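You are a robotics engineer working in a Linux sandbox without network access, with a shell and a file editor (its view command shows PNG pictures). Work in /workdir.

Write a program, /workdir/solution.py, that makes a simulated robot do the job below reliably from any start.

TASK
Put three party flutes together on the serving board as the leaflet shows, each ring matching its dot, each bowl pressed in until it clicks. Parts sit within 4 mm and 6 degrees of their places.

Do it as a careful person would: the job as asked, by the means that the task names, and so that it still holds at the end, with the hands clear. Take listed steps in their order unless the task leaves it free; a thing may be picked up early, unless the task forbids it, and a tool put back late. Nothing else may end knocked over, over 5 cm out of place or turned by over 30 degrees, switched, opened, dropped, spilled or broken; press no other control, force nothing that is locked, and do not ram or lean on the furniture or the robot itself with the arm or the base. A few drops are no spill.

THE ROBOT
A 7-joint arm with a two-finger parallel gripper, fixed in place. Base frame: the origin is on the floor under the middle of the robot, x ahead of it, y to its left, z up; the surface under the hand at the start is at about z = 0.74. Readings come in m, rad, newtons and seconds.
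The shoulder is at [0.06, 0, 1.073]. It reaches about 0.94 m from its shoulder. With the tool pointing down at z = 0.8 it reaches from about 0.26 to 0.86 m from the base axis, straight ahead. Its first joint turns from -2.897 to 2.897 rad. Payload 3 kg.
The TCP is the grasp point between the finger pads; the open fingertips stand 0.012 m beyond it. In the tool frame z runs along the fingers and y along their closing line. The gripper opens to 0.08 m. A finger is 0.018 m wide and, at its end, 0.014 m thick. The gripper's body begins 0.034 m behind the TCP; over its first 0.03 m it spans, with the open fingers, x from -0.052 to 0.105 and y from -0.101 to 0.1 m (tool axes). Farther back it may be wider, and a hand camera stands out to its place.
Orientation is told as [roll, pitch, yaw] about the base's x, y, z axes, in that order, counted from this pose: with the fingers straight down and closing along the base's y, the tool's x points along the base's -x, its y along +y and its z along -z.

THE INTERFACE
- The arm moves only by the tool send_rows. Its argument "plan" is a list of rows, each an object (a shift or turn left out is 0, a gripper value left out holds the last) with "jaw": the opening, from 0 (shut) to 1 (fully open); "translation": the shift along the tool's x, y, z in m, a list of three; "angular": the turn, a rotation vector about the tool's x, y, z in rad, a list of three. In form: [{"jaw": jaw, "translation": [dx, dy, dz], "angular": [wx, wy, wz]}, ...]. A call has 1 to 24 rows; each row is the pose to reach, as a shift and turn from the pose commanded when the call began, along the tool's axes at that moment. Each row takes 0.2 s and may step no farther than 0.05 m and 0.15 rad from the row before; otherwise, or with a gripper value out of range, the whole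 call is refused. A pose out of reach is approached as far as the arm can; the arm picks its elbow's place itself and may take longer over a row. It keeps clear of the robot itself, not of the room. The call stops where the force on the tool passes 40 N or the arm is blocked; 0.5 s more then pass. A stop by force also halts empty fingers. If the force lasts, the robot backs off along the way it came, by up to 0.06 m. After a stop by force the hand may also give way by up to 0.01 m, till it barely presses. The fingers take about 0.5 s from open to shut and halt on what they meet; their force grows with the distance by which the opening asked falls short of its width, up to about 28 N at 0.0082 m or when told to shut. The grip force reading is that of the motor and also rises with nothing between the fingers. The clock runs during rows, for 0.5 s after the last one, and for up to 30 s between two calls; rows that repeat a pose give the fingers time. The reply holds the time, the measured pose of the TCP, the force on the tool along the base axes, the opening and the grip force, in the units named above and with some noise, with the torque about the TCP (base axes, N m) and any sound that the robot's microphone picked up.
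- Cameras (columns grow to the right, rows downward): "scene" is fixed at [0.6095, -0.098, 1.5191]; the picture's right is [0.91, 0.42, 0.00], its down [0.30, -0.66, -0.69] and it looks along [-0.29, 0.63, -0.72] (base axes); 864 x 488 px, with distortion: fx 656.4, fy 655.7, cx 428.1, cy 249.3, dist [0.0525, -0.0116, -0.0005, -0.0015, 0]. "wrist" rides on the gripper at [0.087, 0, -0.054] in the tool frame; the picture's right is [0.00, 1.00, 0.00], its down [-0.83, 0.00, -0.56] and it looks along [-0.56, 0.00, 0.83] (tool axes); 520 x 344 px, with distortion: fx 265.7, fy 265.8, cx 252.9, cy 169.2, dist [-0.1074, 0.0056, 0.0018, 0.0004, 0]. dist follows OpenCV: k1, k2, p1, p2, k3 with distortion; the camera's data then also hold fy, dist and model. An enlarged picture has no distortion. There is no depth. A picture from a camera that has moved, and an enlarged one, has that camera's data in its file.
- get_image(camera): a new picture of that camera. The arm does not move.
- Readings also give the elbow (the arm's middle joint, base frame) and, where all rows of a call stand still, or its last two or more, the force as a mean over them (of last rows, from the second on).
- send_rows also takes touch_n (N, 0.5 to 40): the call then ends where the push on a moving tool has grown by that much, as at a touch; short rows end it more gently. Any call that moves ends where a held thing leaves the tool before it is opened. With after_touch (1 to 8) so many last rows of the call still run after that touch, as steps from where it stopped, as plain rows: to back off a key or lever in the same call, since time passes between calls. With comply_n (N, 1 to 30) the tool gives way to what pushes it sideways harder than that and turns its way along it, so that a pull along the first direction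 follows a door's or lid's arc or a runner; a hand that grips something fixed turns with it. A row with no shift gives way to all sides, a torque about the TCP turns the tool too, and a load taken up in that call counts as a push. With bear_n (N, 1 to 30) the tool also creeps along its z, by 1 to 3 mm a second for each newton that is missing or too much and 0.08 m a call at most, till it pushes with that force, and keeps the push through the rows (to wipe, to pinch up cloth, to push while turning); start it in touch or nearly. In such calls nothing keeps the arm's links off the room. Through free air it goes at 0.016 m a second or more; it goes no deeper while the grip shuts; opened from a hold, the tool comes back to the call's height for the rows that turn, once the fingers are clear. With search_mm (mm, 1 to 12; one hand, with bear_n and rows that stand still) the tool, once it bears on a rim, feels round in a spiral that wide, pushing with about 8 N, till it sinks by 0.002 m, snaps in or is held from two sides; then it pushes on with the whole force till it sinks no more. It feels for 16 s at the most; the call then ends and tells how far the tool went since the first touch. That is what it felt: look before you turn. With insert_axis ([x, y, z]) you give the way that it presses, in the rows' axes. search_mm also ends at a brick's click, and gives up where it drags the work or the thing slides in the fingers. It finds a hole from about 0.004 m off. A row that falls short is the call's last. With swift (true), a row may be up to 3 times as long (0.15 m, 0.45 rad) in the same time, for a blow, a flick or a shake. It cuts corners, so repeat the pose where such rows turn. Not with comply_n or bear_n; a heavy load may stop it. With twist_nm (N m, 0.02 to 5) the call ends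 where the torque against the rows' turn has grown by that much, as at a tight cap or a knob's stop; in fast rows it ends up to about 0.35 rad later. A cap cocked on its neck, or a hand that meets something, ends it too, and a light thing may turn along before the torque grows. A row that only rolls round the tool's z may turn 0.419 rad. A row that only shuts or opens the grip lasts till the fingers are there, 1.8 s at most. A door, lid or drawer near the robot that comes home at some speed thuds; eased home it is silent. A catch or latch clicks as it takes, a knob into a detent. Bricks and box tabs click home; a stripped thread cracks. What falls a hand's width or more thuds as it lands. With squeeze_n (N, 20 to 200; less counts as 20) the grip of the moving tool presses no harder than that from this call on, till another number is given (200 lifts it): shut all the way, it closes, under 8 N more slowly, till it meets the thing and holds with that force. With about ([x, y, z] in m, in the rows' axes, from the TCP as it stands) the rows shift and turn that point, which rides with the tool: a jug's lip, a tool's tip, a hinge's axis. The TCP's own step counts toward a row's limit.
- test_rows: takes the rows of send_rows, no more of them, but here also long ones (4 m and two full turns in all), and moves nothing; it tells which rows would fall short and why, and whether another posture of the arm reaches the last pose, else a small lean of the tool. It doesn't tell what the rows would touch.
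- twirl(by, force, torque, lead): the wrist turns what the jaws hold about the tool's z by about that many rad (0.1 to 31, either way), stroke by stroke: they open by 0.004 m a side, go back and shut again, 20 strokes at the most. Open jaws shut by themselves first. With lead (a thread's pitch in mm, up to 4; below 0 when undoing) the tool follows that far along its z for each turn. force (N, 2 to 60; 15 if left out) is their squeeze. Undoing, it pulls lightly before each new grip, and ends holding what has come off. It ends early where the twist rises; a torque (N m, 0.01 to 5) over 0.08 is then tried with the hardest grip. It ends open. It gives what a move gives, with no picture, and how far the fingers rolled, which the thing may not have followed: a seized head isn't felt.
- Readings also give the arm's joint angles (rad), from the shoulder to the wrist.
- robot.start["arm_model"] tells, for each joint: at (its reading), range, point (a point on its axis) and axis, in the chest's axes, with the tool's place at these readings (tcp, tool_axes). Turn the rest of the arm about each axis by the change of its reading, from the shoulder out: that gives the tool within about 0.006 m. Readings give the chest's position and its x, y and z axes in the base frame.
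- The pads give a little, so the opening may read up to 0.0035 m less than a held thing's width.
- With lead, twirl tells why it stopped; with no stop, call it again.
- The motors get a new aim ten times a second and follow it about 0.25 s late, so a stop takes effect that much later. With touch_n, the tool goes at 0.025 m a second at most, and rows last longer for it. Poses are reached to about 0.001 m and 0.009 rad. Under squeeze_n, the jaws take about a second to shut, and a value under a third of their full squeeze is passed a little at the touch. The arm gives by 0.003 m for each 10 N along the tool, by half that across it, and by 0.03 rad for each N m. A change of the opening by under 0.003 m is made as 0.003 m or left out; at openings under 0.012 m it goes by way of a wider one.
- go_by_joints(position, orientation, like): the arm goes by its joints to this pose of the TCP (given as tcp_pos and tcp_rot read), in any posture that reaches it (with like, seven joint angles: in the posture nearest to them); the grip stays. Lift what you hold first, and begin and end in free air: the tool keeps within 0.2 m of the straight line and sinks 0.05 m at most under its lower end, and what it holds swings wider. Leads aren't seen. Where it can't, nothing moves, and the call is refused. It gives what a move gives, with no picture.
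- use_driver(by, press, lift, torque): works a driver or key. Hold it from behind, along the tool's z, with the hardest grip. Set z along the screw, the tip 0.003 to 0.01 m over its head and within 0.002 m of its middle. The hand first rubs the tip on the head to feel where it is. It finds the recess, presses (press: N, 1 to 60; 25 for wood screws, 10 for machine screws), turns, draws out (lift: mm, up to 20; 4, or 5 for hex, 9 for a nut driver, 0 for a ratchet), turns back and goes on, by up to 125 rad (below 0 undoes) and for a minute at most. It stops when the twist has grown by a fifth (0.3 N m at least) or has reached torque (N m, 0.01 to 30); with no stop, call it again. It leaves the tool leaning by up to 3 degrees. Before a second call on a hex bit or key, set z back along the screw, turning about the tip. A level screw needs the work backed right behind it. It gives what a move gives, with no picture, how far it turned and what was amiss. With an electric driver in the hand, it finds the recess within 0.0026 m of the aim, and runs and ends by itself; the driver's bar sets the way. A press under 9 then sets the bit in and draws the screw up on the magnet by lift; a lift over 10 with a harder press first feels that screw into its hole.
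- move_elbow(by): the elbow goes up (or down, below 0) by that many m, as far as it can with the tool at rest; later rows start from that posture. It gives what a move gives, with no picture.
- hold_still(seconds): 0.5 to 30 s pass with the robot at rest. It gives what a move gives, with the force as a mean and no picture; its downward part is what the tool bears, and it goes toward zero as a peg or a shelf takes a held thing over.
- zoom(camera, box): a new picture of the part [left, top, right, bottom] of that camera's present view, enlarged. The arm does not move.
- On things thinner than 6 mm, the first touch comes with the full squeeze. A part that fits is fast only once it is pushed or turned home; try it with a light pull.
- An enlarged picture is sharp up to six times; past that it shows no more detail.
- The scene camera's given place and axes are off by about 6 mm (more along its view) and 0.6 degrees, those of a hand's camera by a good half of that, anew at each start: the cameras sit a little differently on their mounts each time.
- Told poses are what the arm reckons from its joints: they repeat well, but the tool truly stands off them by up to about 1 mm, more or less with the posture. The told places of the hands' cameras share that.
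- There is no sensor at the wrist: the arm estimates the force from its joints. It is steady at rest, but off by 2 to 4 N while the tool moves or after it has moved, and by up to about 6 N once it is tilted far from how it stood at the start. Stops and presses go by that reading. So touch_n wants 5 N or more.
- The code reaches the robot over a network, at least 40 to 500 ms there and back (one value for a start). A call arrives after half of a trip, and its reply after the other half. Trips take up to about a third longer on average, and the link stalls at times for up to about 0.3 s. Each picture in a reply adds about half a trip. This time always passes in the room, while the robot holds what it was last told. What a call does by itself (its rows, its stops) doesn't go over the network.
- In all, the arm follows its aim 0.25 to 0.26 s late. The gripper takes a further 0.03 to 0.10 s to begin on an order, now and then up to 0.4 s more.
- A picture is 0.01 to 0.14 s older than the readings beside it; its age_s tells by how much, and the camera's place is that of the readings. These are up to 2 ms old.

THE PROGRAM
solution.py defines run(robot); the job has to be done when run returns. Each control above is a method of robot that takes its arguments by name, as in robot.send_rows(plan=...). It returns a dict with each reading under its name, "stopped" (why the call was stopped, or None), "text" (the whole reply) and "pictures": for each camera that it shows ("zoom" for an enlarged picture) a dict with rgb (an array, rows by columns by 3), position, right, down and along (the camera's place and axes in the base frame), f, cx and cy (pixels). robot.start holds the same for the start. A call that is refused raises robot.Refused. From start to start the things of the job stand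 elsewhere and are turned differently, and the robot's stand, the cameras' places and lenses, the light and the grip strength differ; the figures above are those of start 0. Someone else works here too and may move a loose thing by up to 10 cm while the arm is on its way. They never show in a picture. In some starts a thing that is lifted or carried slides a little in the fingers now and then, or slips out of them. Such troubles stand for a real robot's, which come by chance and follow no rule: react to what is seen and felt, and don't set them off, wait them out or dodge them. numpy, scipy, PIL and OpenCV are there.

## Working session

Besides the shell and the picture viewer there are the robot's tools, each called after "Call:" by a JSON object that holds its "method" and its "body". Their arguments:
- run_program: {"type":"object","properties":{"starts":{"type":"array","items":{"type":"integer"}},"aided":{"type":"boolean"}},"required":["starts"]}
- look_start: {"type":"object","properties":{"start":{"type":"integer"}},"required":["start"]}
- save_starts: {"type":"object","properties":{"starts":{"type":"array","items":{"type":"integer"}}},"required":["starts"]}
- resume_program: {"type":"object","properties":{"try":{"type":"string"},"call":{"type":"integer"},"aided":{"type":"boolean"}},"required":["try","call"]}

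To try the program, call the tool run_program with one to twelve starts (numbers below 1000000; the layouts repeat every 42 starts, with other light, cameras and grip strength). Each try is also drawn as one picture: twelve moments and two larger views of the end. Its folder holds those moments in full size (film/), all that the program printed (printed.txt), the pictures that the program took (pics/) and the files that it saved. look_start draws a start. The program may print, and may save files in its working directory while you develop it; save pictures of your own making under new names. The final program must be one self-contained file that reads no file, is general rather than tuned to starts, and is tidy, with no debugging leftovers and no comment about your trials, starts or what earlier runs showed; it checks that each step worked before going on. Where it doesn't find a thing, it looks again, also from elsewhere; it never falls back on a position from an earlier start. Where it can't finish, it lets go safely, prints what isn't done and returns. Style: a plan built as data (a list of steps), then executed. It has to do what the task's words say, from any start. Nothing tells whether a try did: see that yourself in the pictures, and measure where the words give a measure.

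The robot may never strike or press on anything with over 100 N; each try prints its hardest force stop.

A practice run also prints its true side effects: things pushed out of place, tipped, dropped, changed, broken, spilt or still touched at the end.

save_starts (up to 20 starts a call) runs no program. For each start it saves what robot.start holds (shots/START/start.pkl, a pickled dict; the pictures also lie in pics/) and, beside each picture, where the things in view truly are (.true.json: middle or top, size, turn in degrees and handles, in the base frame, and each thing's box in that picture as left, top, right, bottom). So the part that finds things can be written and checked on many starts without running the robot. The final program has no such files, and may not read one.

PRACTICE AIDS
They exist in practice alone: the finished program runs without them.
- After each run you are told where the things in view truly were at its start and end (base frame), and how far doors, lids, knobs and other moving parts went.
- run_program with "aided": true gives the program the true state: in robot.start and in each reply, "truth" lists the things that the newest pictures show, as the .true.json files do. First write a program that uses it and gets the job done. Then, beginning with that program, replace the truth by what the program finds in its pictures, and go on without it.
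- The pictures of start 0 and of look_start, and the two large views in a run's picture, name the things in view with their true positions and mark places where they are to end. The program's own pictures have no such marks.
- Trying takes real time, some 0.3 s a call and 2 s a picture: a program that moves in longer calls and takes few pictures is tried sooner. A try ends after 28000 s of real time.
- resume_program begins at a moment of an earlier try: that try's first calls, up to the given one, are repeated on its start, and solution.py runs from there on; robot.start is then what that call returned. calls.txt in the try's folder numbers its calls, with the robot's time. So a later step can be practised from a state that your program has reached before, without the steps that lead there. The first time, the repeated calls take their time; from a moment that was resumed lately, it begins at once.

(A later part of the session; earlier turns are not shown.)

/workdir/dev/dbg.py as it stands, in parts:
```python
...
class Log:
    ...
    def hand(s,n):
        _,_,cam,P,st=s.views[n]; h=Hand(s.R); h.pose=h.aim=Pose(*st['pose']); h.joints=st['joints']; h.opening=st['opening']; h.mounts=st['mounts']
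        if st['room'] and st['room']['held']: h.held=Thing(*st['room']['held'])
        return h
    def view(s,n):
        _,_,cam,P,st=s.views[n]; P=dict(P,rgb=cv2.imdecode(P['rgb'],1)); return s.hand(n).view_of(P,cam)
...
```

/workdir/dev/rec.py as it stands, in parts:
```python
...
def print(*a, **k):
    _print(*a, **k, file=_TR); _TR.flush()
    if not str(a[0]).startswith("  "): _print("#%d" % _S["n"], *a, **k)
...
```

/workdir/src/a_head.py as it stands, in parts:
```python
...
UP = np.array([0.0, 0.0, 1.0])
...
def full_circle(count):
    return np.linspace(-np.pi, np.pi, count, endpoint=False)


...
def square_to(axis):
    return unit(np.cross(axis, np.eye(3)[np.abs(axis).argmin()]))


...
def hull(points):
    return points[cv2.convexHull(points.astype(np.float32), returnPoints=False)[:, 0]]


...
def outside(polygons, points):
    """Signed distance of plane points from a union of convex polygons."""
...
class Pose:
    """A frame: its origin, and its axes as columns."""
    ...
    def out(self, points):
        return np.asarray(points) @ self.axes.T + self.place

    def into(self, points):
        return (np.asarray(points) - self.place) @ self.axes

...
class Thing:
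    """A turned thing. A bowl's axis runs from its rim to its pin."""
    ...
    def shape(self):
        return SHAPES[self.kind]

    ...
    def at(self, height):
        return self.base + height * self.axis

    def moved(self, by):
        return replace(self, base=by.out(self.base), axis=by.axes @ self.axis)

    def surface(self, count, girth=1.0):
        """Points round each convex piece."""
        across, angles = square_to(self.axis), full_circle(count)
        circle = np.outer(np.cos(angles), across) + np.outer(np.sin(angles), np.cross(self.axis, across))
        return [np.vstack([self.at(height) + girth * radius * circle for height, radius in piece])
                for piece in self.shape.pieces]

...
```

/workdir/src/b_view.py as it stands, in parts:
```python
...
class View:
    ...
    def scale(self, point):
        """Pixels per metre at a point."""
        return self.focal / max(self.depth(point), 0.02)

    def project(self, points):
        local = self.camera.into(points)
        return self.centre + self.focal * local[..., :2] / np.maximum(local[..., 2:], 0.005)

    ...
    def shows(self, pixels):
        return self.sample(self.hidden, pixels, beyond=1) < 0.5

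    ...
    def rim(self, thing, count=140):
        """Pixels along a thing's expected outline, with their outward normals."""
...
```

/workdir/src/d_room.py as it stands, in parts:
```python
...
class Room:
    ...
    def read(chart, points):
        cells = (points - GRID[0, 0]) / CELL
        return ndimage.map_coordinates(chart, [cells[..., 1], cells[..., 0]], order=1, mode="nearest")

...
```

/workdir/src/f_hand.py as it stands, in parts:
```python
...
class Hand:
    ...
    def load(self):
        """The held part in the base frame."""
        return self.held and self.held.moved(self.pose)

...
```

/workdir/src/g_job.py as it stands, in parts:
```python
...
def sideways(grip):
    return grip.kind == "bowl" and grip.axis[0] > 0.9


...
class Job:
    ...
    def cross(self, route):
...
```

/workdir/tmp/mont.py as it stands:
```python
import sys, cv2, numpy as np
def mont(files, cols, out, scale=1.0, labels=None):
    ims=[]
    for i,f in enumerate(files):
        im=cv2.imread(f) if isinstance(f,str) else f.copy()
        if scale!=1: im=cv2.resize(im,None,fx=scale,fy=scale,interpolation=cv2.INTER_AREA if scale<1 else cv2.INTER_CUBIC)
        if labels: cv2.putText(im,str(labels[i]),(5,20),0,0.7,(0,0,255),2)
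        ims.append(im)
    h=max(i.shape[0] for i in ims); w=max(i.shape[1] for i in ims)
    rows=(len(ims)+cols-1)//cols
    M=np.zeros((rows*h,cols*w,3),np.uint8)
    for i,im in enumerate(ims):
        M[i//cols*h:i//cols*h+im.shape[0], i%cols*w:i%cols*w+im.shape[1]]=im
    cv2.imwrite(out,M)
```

View /workdir/tmp/o.png

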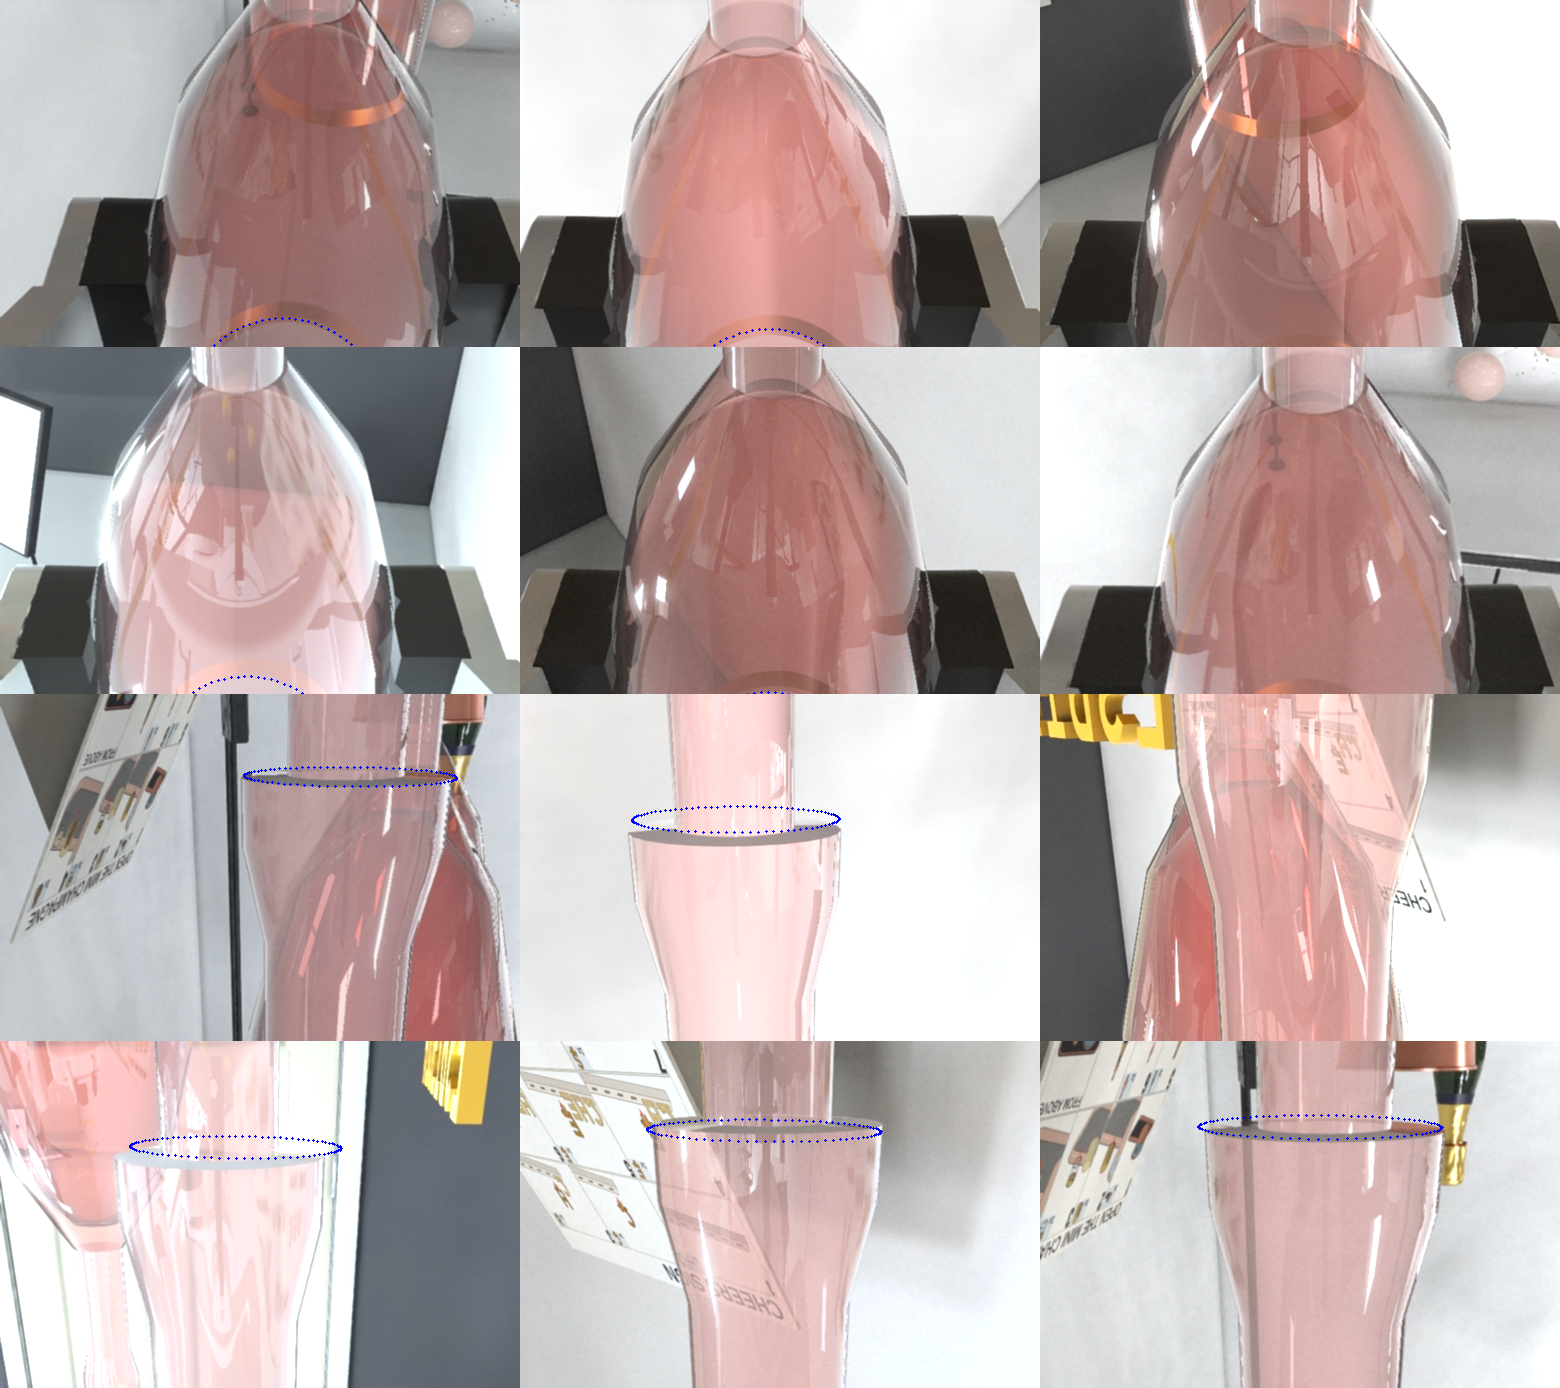

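```bash
cd /workdir && cat > dev/data.py <<'E'
# cases with truth from aided runs
exec(open('/workdir/dev/dbg.py').read())
NAME={'bowl':'flute bowl','foot':'flute foot','ring':'marker ring'}
def true_near(L,n,kind,place,lim=0.1):
    for m in (n,n+1,n-1,n+2):
        if m not in L.calls: continue
        c=[x for x in (L.calls[m][4].get('truth') or []) if NAME[kind] in x['name']]
        if c:
            x=min(c,key=lambda x:np.linalg.norm(np.array(x['centre'])-place))
            if np.linalg.norm(np.array(x['centre'])-place)<lim: return np.array(x['centre']),x['tilt']
def picks(L):
    """(pre-grasp view, post-grasp view)"""
    ks=[k for k in sorted(L.views) if k in L.calls]; out=[]
    for a,b in zip(ks,ks[1:]):
        sa,sb=L.views[a][4]['room'],L.views[b][4]['room']
        if sa and not sa['held'] and sb['held'] and L.views[a][2]=='wrist': out.append((a,b))
    return out
def inhand(L):
    return [k for k in sorted(L.views) if k in L.calls and L.views[k][2]=='wrist' and L.views[k][4]['room']['held'] and L.calls[k][2]=='get_image']
RUNS15=['015_start%d'%s for s in (33,27,19,30,3,11)]
def circ(t,h,r,n=90):
    a=square_to(t.axis); an=full_circle(n)
    return t.at(h)+r*(np.outer(np.cos(an),a)+np.outer(np.sin(an),np.cross(t.axis,a)))
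def bgr(v,g=1.0): return (np.clip(v.rgb*g,0,1)[...,::-1]*255).astype(np.uint8).copy()
E
cat > tmp/v2.py <<'E'
exec(open('dev/data.py').read())
ims=[]
for run in RUNS15:
    L=Log(run); first=True
    for a,b in picks(L):
        h=L.hand(b)
        if h.held.kind!='bowl' or not sideways(h.held): continue
        est=h.load.at(0.076); t0=true_near(L,a,'bowl',est); t1=true_near(L,b,'bowl',est)
        print(run,a,b,'est-true0',((est-t0[0])@h.pose.axes*1000).round(1),'moved',((t1[0]-t0[0])@h.pose.axes*1000).round(1),'table',round(L.views[a][4]['room']['table'],4))
        if first:
            first=False; v=L.view(a); t=Thing('bowl','pink',np.r_[t0[0][:2],0.74],UP); im=cv2.resize(bgr(v),None,fx=3,fy=3,interpolation=cv2.INTER_CUBIC)
            for p in np.vstack([v.project(circ(t,0,0.023))]+[hull(v.project(q)) for q in t.surface(48)]): cv2.circle(im,tuple(((p+.5)*3-.5).round().astype(int).tolist()),1,(255,0,0),-1)
            ims.append(im[:1050,700:1000])
cv2.imwrite('tmp/o.png',np.hstack(ims))
E
python3 tmp/v2.py
```

```text
015_start33 203 207 est-true0 [-0.3 -1.5 -1.8] moved [ 0.  -1.4  0.2] table 0.7397
015_start33 250 257 est-true0 [-0.3 -1.3 -2.3] moved [-0.  -1.  -0.3] table 0.7397
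015_start33 298 304 est-true0 [-0.3 -1.  -2.5] moved [ 0.  -1.4 -0. ] table 0.7397
015_start33 380 386 est-true0 [-0.  -0.4 -2.3] moved [0. 0. 0.] table 0.7397
015_start27 226 230 est-true0 [ 0.9  0.2 -3.7] moved [0. 0. 0.] table 0.7409Traceback (most recent call last):
  File "/workdir/tmp/v2.py", line 9, in <module>
    print(run,a,b,'est-true0',((est-t0[0])@h.pose.axes*1000).round(1),'moved',((t1[0]-t0[0])@h.pose.axes*1000).round(1),'table',round(L.views[a][4]['room']['table'],4))
                                    ~~^^^
TypeError: 'NoneType' object is not subscriptable
```

View /workdir/tmp/o.png

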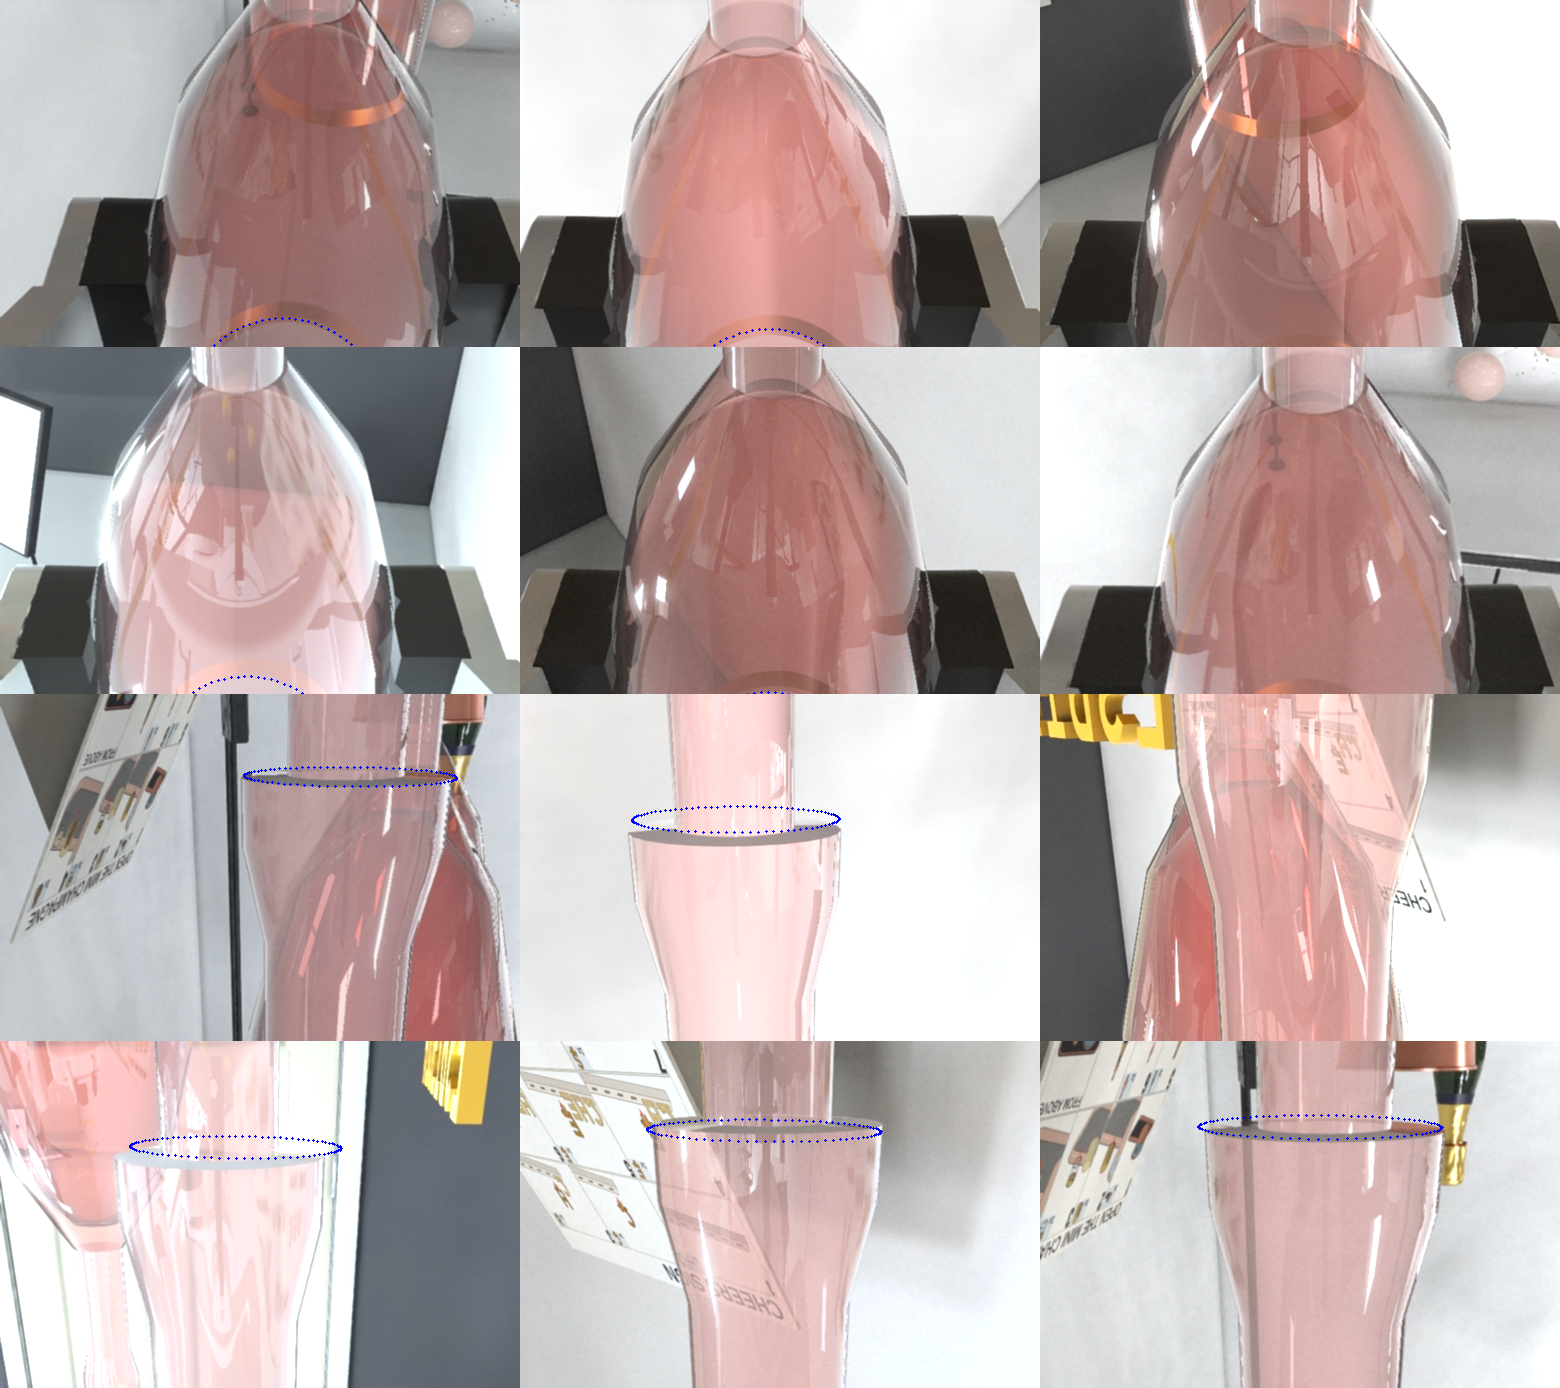

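```bash
cd /workdir && sed -i 's/^        print(run,a,b/        if not (t0 and t1): continue\n        print(run,a,b/' tmp/v2.py && python3 tmp/v2.py
```

```text
015_start33 203 207 est-true0 [-0.3 -1.5 -1.8] moved [ 0.  -1.4  0.2] table 0.7397
015_start33 250 257 est-true0 [-0.3 -1.3 -2.3] moved [-0.  -1.  -0.3] table 0.7397
015_start33 298 304 est-true0 [-0.3 -1.  -2.5] moved [ 0.  -1.4 -0. ] table 0.7397
015_start33 380 386 est-true0 [-0.  -0.4 -2.3] moved [0. 0. 0.] table 0.7397
015_start27 226 230 est-true0 [ 0.9  0.2 -3.7] moved [0. 0. 0.] table 0.7409
015_start27 354 358 est-true0 [ 0.9  0.  -3.9] moved [0. 0. 0.] table 0.7409
015_start27 480 484 est-true0 [ 0.9  0.7 -4.5] moved [0.  1.  0.3] table 0.7409
015_start27 525 529 est-true0 [ 0.9  0.2 -5.1] moved [0. 0. 0.] table 0.7409
015_start19 246 250 est-true0 [-0.  -0.8 -3.7] moved [-0.  -1.   0.3] table 0.74
015_start30 259 264 est-true0 [-0.3  0.4 -2.2] moved [0. 0. 0.] table 0.7397
015_start30 316 320 est-true0 [-0.3 -0.5 -2.4] moved [0. 0. 0.] table 0.7397
015_start30 379 383 est-true0 [-0.3 -0.9 -2. ] moved [ 0.  -0.6  0.8] table 0.7397
015_start30 434 441 est-true0 [-0.3 -0.3 -1.8] moved [0. 0. 0.] table 0.7397
015_start30 494 500 est-true0 [-1.9  1.5  0.3] moved [-1.1  1.9  0. ] table 0.7397
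015_start30 553 557 est-true0 [-1.   0.8  0.3] moved [0.8 0.7 0. ] table 0.7397
015_start30 609 616 est-true0 [-0.3  0.6 -2.8] moved [ 0.   0.4 -0.9] table 0.7397
015_start30 942 948 est-true0 [-1.   0.7 -4.6] moved [-0.1  0.9  1.1] table 0.7397
015_start3 260 267 est-true0 [ 0.4  0.8 -2.8] moved [0.  0.7 0.7] table 0.7404
015_start3 310 315 est-true0 [ 0.4  0.8 -2.9] moved [0.  0.9 0.4] table 0.7404
015_start11 251 256 est-true0 [-0.9  0.2 -2.4] moved [0. 0. 0.] table 0.7391
015_start11 327 331 est-true0 [-0.9  0.1 -3. ] moved [0. 0. 0.] table 0.7391
015_start11 366 370 est-true0 [-0.9 -0.2 -2.1] moved [0. 0. 0.] table 0.7391
```

View /workdir/tmp/o.png

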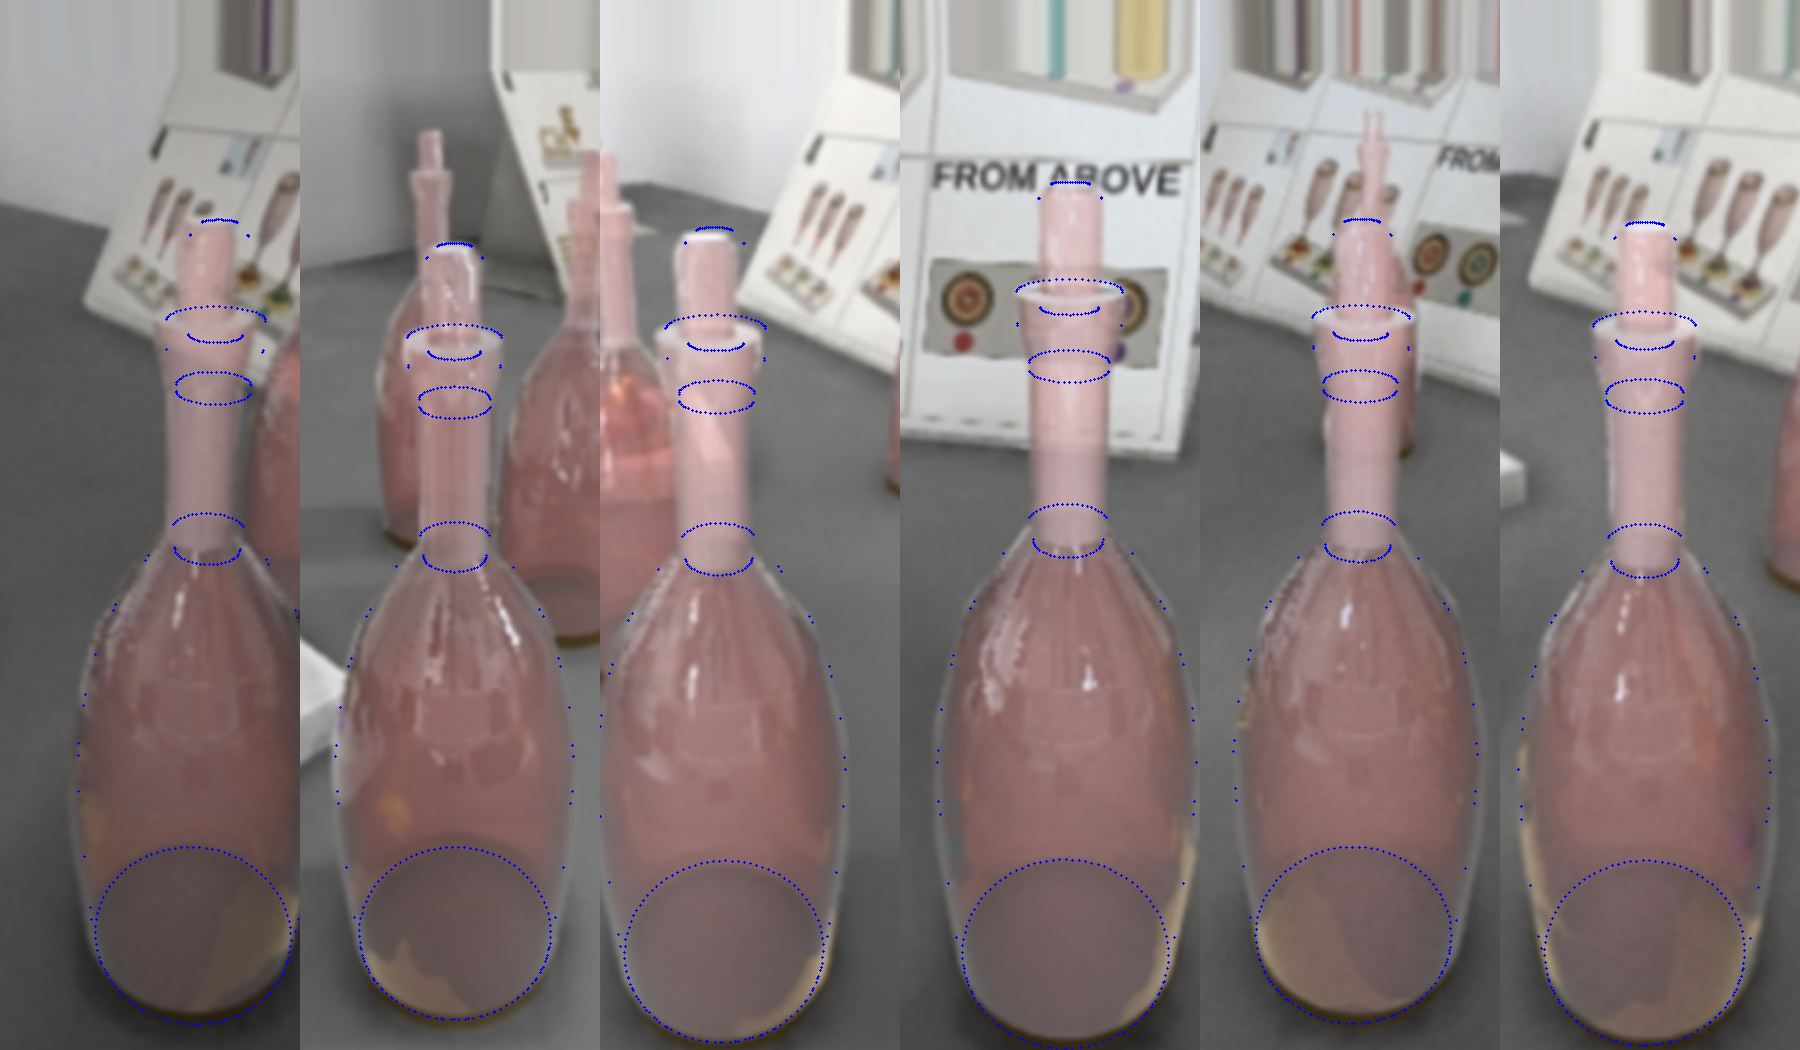

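```bash
cd /workdir && cat > tmp/v2.py <<'E'
exec(open('dev/data.py').read())
ims=[]
for run,ns in (('015_start19',(175,145,106)),('015_start30',(232,169,43)),('015_start11',(153,219,314))):
    L=Log(run); print(inhand(L))
    for n in ns:
        n=min(inhand(L),key=lambda k:abs(k-n))
        h=L.hand(n); v=L.view(n); c=true_near(L,n,h.held.kind,h.load.middle)[0]
        t=replace(h.load,base=c-h.load.axis*h.load.shape.length/2); im=cv2.resize(bgr(v,1.2),None,fx=3,fy=3,interpolation=cv2.INTER_CUBIC)
        for p in v.rim(t)[0]: cv2.circle(im,tuple(((p+.5)*3-.5).round().astype(int).tolist()),1,(255,255,0),-1)
        ims.append(im[580:1030,570:1140])
mont(ims,3,'tmp/o.png')
E
python3 tmp/v2.py
```

```text
[38, 45, 68, 75, 98, 106, 139, 145, 169, 175, 218, 225, 250, 270, 290, 316, 327, 367, 378, 409, 434]
[36, 43, 62, 69, 92, 99, 146, 163, 169, 193, 200, 225, 232, 264, 276, 289, 320, 344, 357, 383, 406, 441, 453, 500, 512, 557, 569, 580, 616, 627, 948, 958]
[35, 42, 60, 68, 105, 113, 147, 153, 175, 181, 204, 219, 256, 268, 307, 314, 331, 342, 370, 381]
```

View /workdir/tmp/o.png

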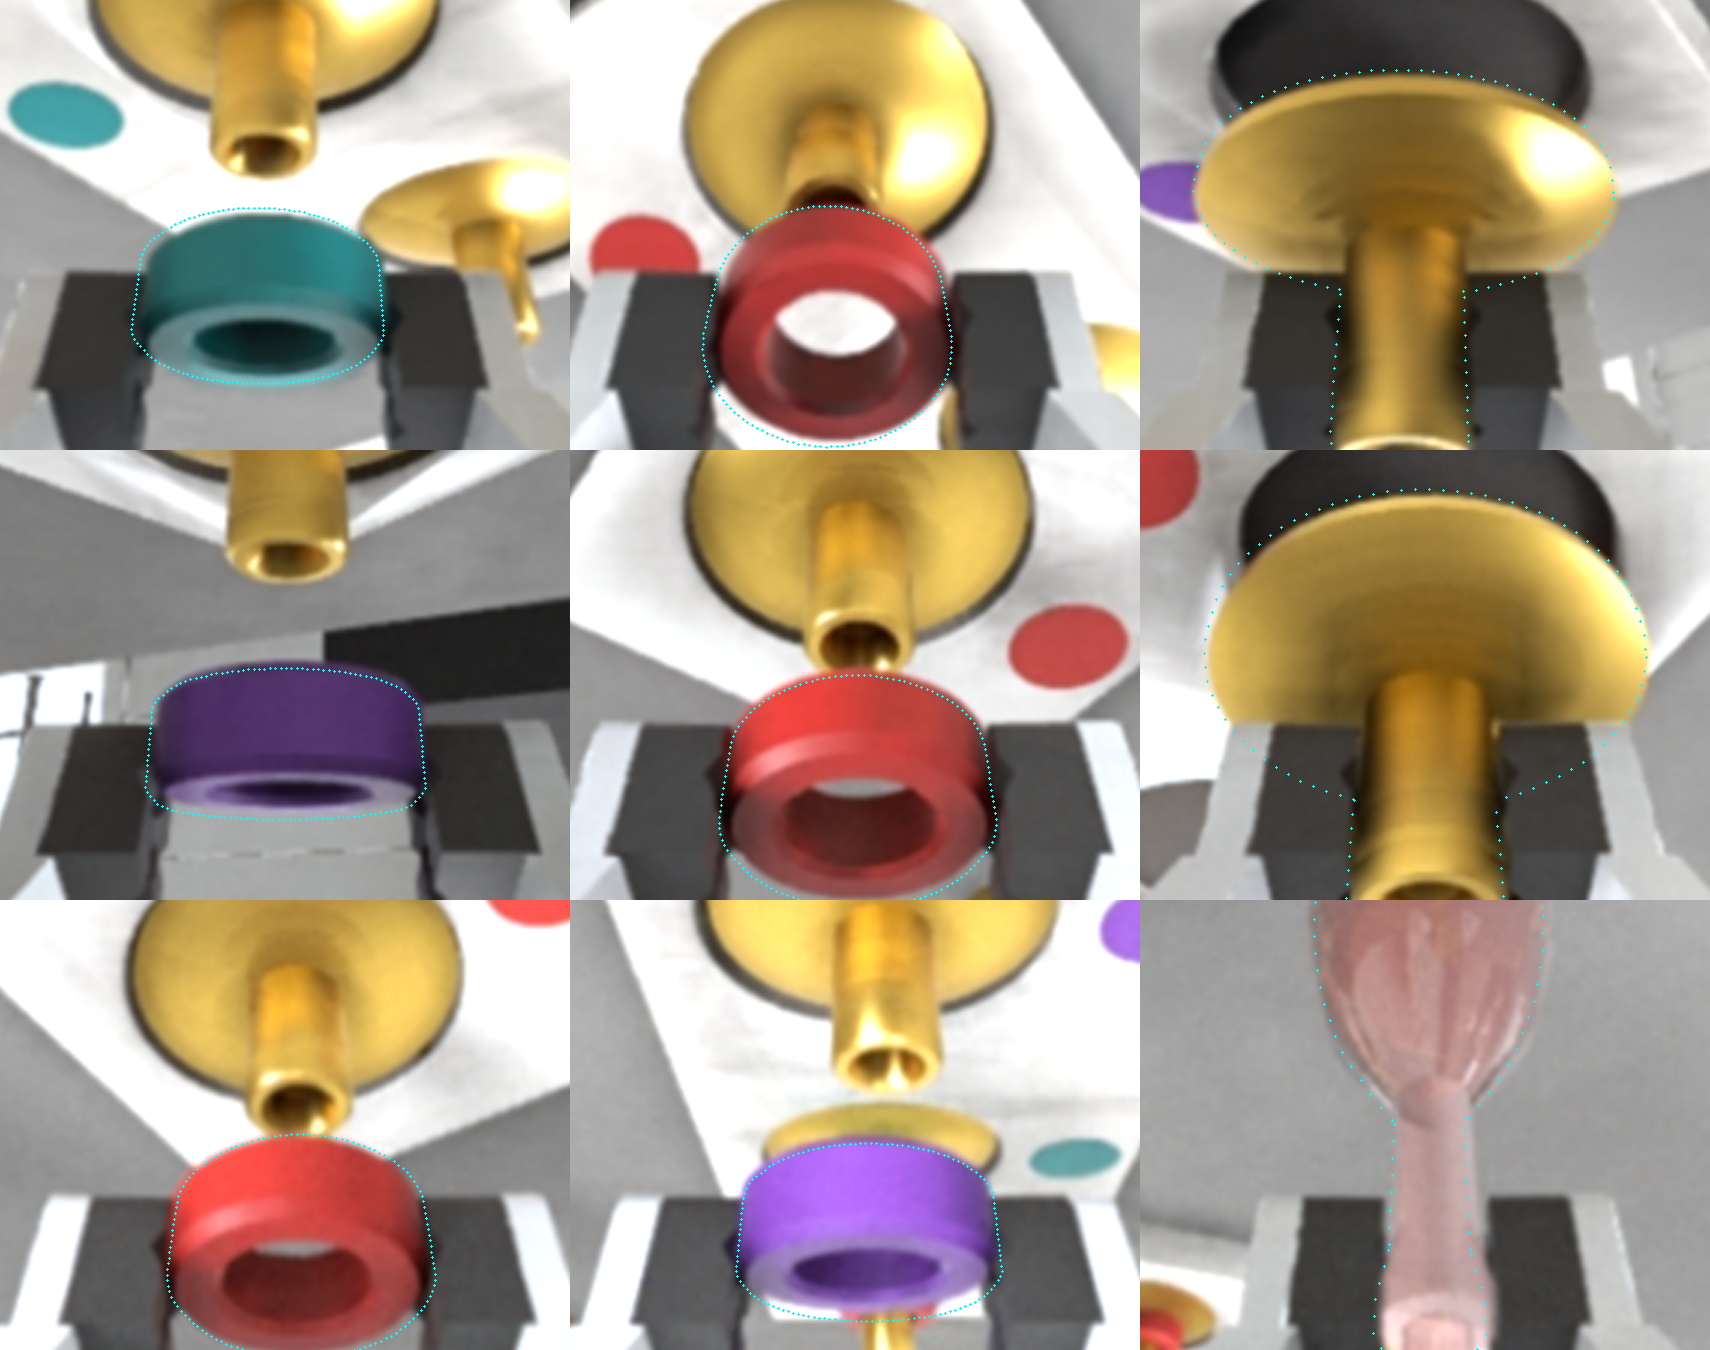

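```bash
cd /workdir && cat > tmp/v3.py <<'E'
# unwrap: for each pixel ray compute the (h, r) of the closest approach... instead accumulate edge evidence in (h, r) with the slope of the current model
exec(open('dev/data.py').read())
prof=np.array([(0,23),(12,23.7),(30,24),(50,24),(60,23.5),(70,22),(80,19.6),(90,16),(100,10.5),(107,6)])/1000
ims=[]
for run,n in (('015_start27',254),('015_start27',496),('015_start3',279),('015_start11',342)):
    L=Log(run); h=L.hand(n); c=h.pose.into(true_near(L,n+5,'bowl',h.pose.place)[0]); c[1]=0
    t=Thing('bowl','pink',c-[0.076,0,0],np.array([1.,0,0])).moved(h.pose)
    TINTED_GIRTH=1.0
    col=[]
    for k in (2,3,4):
        v=L.view(n+k); im=bgr(v,1.1)
        for p in v.rim(t,300)[0]: cv2.circle(im,tuple(p.round().astype(int).tolist()),1,(255,0,0),-1)
        col.append(im[:,60:-60])
    ims.append(np.vstack(col))
cv2.imwrite('tmp/o.png',np.hstack(ims))
print([x for x in L.calls[n][4]['truth'] if 'bowl' in x['name']][:1])
E
python3 tmp/v3.py
```

```text
[{'name': 'flute bowl', 'centre': [0.452, 0.076, 0.875], 'size': [0.048, 0.048, 0.152], 'yaw': -130.0, 'tilt': 0, 'foot_top_z': [0.799, 0.951]}]
```

View /workdir/tmp/o.png

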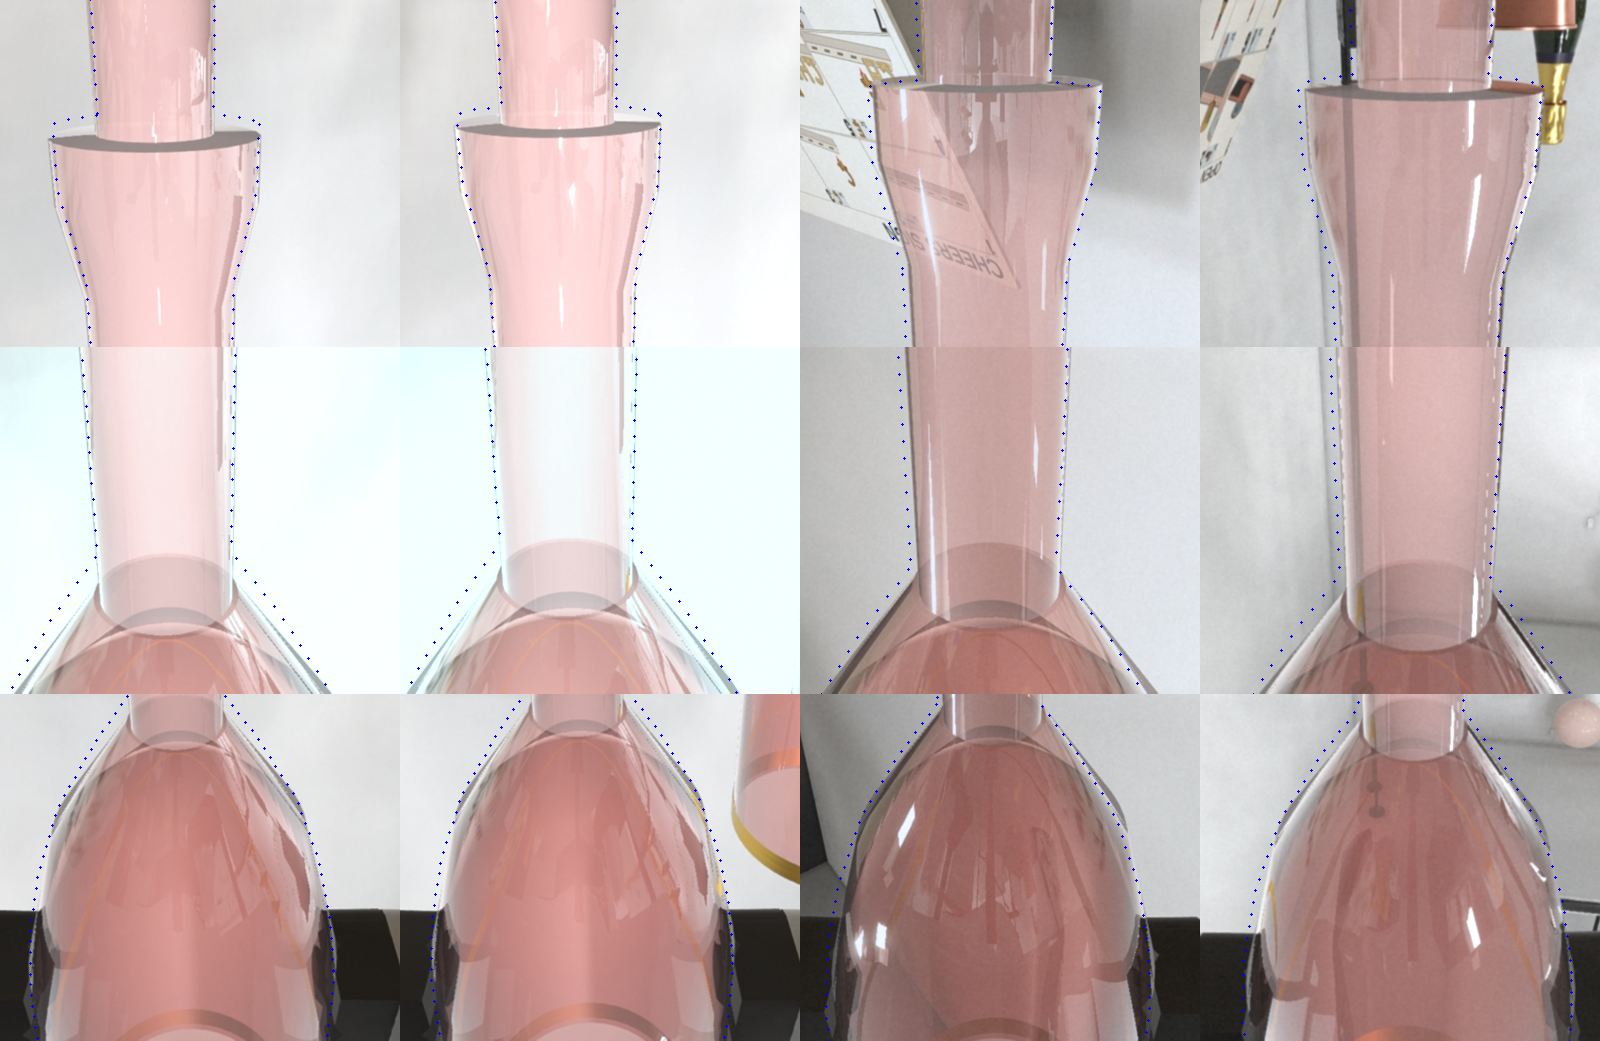

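```bash
cd /workdir && cat > tmp/m.py <<'E'
CREASES={'bowl':[(0,23),(3,23.2),(107,5.3),(140,6.7)],'ring':[(11,9.5)],'foot':[(32,4.5)]}
FAINT=0.004; POW=0.75
def grain(v,blur):
    if not hasattr(v,'_g'):
        s=(cv2.Scharr(v.rgb,cv2.CV_32F,1,0)+1j*cv2.Scharr(v.rgb,cv2.CV_32F,0,1))/32/FAINT
        g=(s**2).sum(2)/((np.abs(s)**2).sum(2)+1)**POW*(1-v.hidden)
        v._g={0:np.pad(g.astype(np.complex64),0)}
    if blur not in v._g:
        g=v._g[0]; v._g[blur]=cv2.GaussianBlur(g.real,(0,0),blur)+1j*cv2.GaussianBlur(g.imag,(0,0),blur)
    return v._g[blur]
def contours(v,thing,spacing=0.0012):
    """3D points on silhouette and creases, with doubled-angle normals"""
    pts=[];tan=[]
    pieces=thing.surface(96)
    loops=[p[cv2.convexHull(v.project(p).astype(np.float32),returnPoints=False)[:,0]] for p in pieces]
    polys=[v.project(l) for l in loops]
    loops+= [circ(thing,h/1000,r/1000,96) for h,r in CREASES[thing.kind]]
    for i,l in enumerate(loops):
        c=np.vstack([l,l[:1]]); px=v.project(c)
        run=np.r_[0,np.cumsum(np.linalg.norm(np.diff(px,axis=0),axis=1))]
        marks=np.arange(0,run[-1]-1e-6,spacing*v.scale(thing.middle))
        p=np.column_stack([np.interp(marks,run,col) for col in c.T]); d=np.diff(px,axis=0)[np.searchsorted(run,marks,'right')-1]@[1,1j]
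        keep=v.shows(v.project(p))&((i>=len(polys))|(outside(polys,v.project(p))>-0.2))
        pts.append(p[keep]); tan.append(-(d/np.abs(d))[keep]**2)
    return np.vstack(pts),np.concatenate(tan).conj()
def agree(v,P,N,blur):
    g=grain(v,blur); px=v.project(P).astype(np.float32)
    re=cv2.remap(np.ascontiguousarray(g.real),px[...,0],px[...,1],cv2.INTER_LINEAR); im=cv2.remap(np.ascontiguousarray(g.imag),px[...,0],px[...,1],cv2.INTER_LINEAR)
    return (re*N.real-im*N.imag).mean(-1)
PRIOR=0.02; NT=1500
def match(views,thing,freedom,axes=np.eye(3),pivot=None):
    dice=np.random.default_rng(0); freedom=np.array(freedom,float); pivot=thing.middle if pivot is None else pivot
    def move(values):
        ch=values*freedom
        R=Rotation.from_rotvec(ch[:,3:]@axes.T).as_matrix()
        return R,pivot+ch[:,:3]@axes.T-R@pivot
    elite=np.zeros((1,6)); trials=dice.normal(size=(2*NT,6))*dice.uniform(0,1.3,(2*NT,1))
    for blur in (4,3,2,1.4,1,0.6,0.3):
        R,t=move(elite[:1]); at=Pose(t[0],R[0]); cur=thing.moved(at)
        R,t=move(trials); score=0
        for v in views:
            P,N=contours(v,cur)
            score=score+agree(v,at.into(P)@R.transpose(0,2,1)+t[:,None],N,blur*v.focal/266)/len(views)
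        order=np.argsort(-score*np.exp(-PRIOR*np.log1p(trials**2).sum(1)))
        elite=trials[order[:40]]; best=score[order[0]]
        a,b,c=elite[dice.integers(40,size=(3,NT))]
        trials=np.vstack([elite,a+0.6*(b-c)+0.02*blur*dice.normal(size=(NT,6))])
    R,t=move(elite[:8].mean(0)[None])
    return thing.moved(Pose(t[0],R[0])),best
E
cat > tmp/t8.py <<'E'
exec(open('dev/data.py').read()); exec(open('tmp/m.py').read())
from multiprocessing import Pool
cv2.setNumThreads(1)
def job(run):
    L=Log(run); out=[]
    for a,b in picks(L):
        h=L.hand(b); est=h.load; tr=true_near(L,a,est.kind,est.at(est.shape.length/2))
        if not tr or tr[1]%180: continue
        est=replace(est,axis=UP,base=np.r_[est.base[:2],L.views[a][4]['room']['table']])
        t0=time.process_time(); m,s=match([L.view(a)],est,(0.004,0.004,0.0003,0,0,0)); 
        out.append(('pre',est.kind,run,a,((m.at(m.shape.length/2)-tr[0])@h.pose.axes*1000).round(1),round(s,2),round(time.process_time()-t0,1)))
    for n in inhand(L):
        h=L.hand(n); est=h.load; tr=true_near(L,n,est.kind,est.at(est.shape.length/2))
        if not tr: continue
        for name,ks in (('plain',[0]),('zoom',[0,2,4])):
            if name=='zoom' and not sideways(h.held): continue
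            t0=time.process_time(); m,s=match([L.view(n+k) for k in ks],est,(0.005,0.001,0.005,0.005,0.02,0.005),h.pose.axes,h.pose.place)
            out.append((name,est.kind,run,n,((m.at(m.shape.length/2)-tr[0])@h.pose.axes*1000).round(1),round(s,2),round(time.process_time()-t0,1),'tilt %.1f true %d'%(np.degrees(np.cross(est.axis,m.axis)@h.pose.axes[:,1]),tr[1])))
    return out
with Pool(6) as p: R=sum(p.map(job,RUNS15),[])
for key in sorted({r[:2] for r in R}):
    S=[r for r in R if r[:2]==key]; E=np.array([r[4] for r in S])
    print(key,len(S),'mean',E.mean(0).round(2),'std',E.std(0).round(2),'max',np.abs(E).max(0),'score',np.percentile([r[5] for r in S],[0,50,100]),'t',np.mean([r[6] for r in S]))
    if len(sys.argv)>1 and sys.argv[1] in key:
        for r in S: print('   ',*r[2:])
E
nproc; OMP_NUM_THREADS=1 python3 tmp/t8.py zoom
```

```text
2multiprocessing.pool.RemoteTraceback: 
"""
Traceback (most recent call last):
  File "/workdir/tmp/t8.py", line 17, in job
    t0=time.process_time(); m,s=match([L.view(n+k) for k in ks],est,(0.005,0.001,0.005,0.005,0.02,0.005),h.pose.axes,h.pose.place)
                                ~~~~~^^^^^^^^^^^^^^^^^^^^^^^^^^^^^^^^^^^^^^^^^^^^^^^^^^^^^^^^^^^^^^^^^^^^^^^^^^^^^^^^^^^^^^^^^^^^^
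  File "<string>", line 43, in match
  File "<string>", line 28, in agree
cv2.error: OpenCV(4.12.0) /io/opencv/modules/imgproc/src/imgwarp.cpp:1703: error: (-215:Assertion failed) !_map1.empty() in function 'remap'

"""

The above exception was the direct cause of the following exception:

Traceback (most recent call last):
  File "/workdir/tmp/t8.py", line 20, in <module>
    with Pool(6) as p: R=sum(p.map(job,RUNS15),[])
                             ~~~~~^^^^^^^^^^^^
cv2.error: OpenCV(4.12.0) /io/opencv/modules/imgproc/src/imgwarp.cpp:1703: error: (-215:Assertion failed) !_map1.empty() in function 'remap'
```

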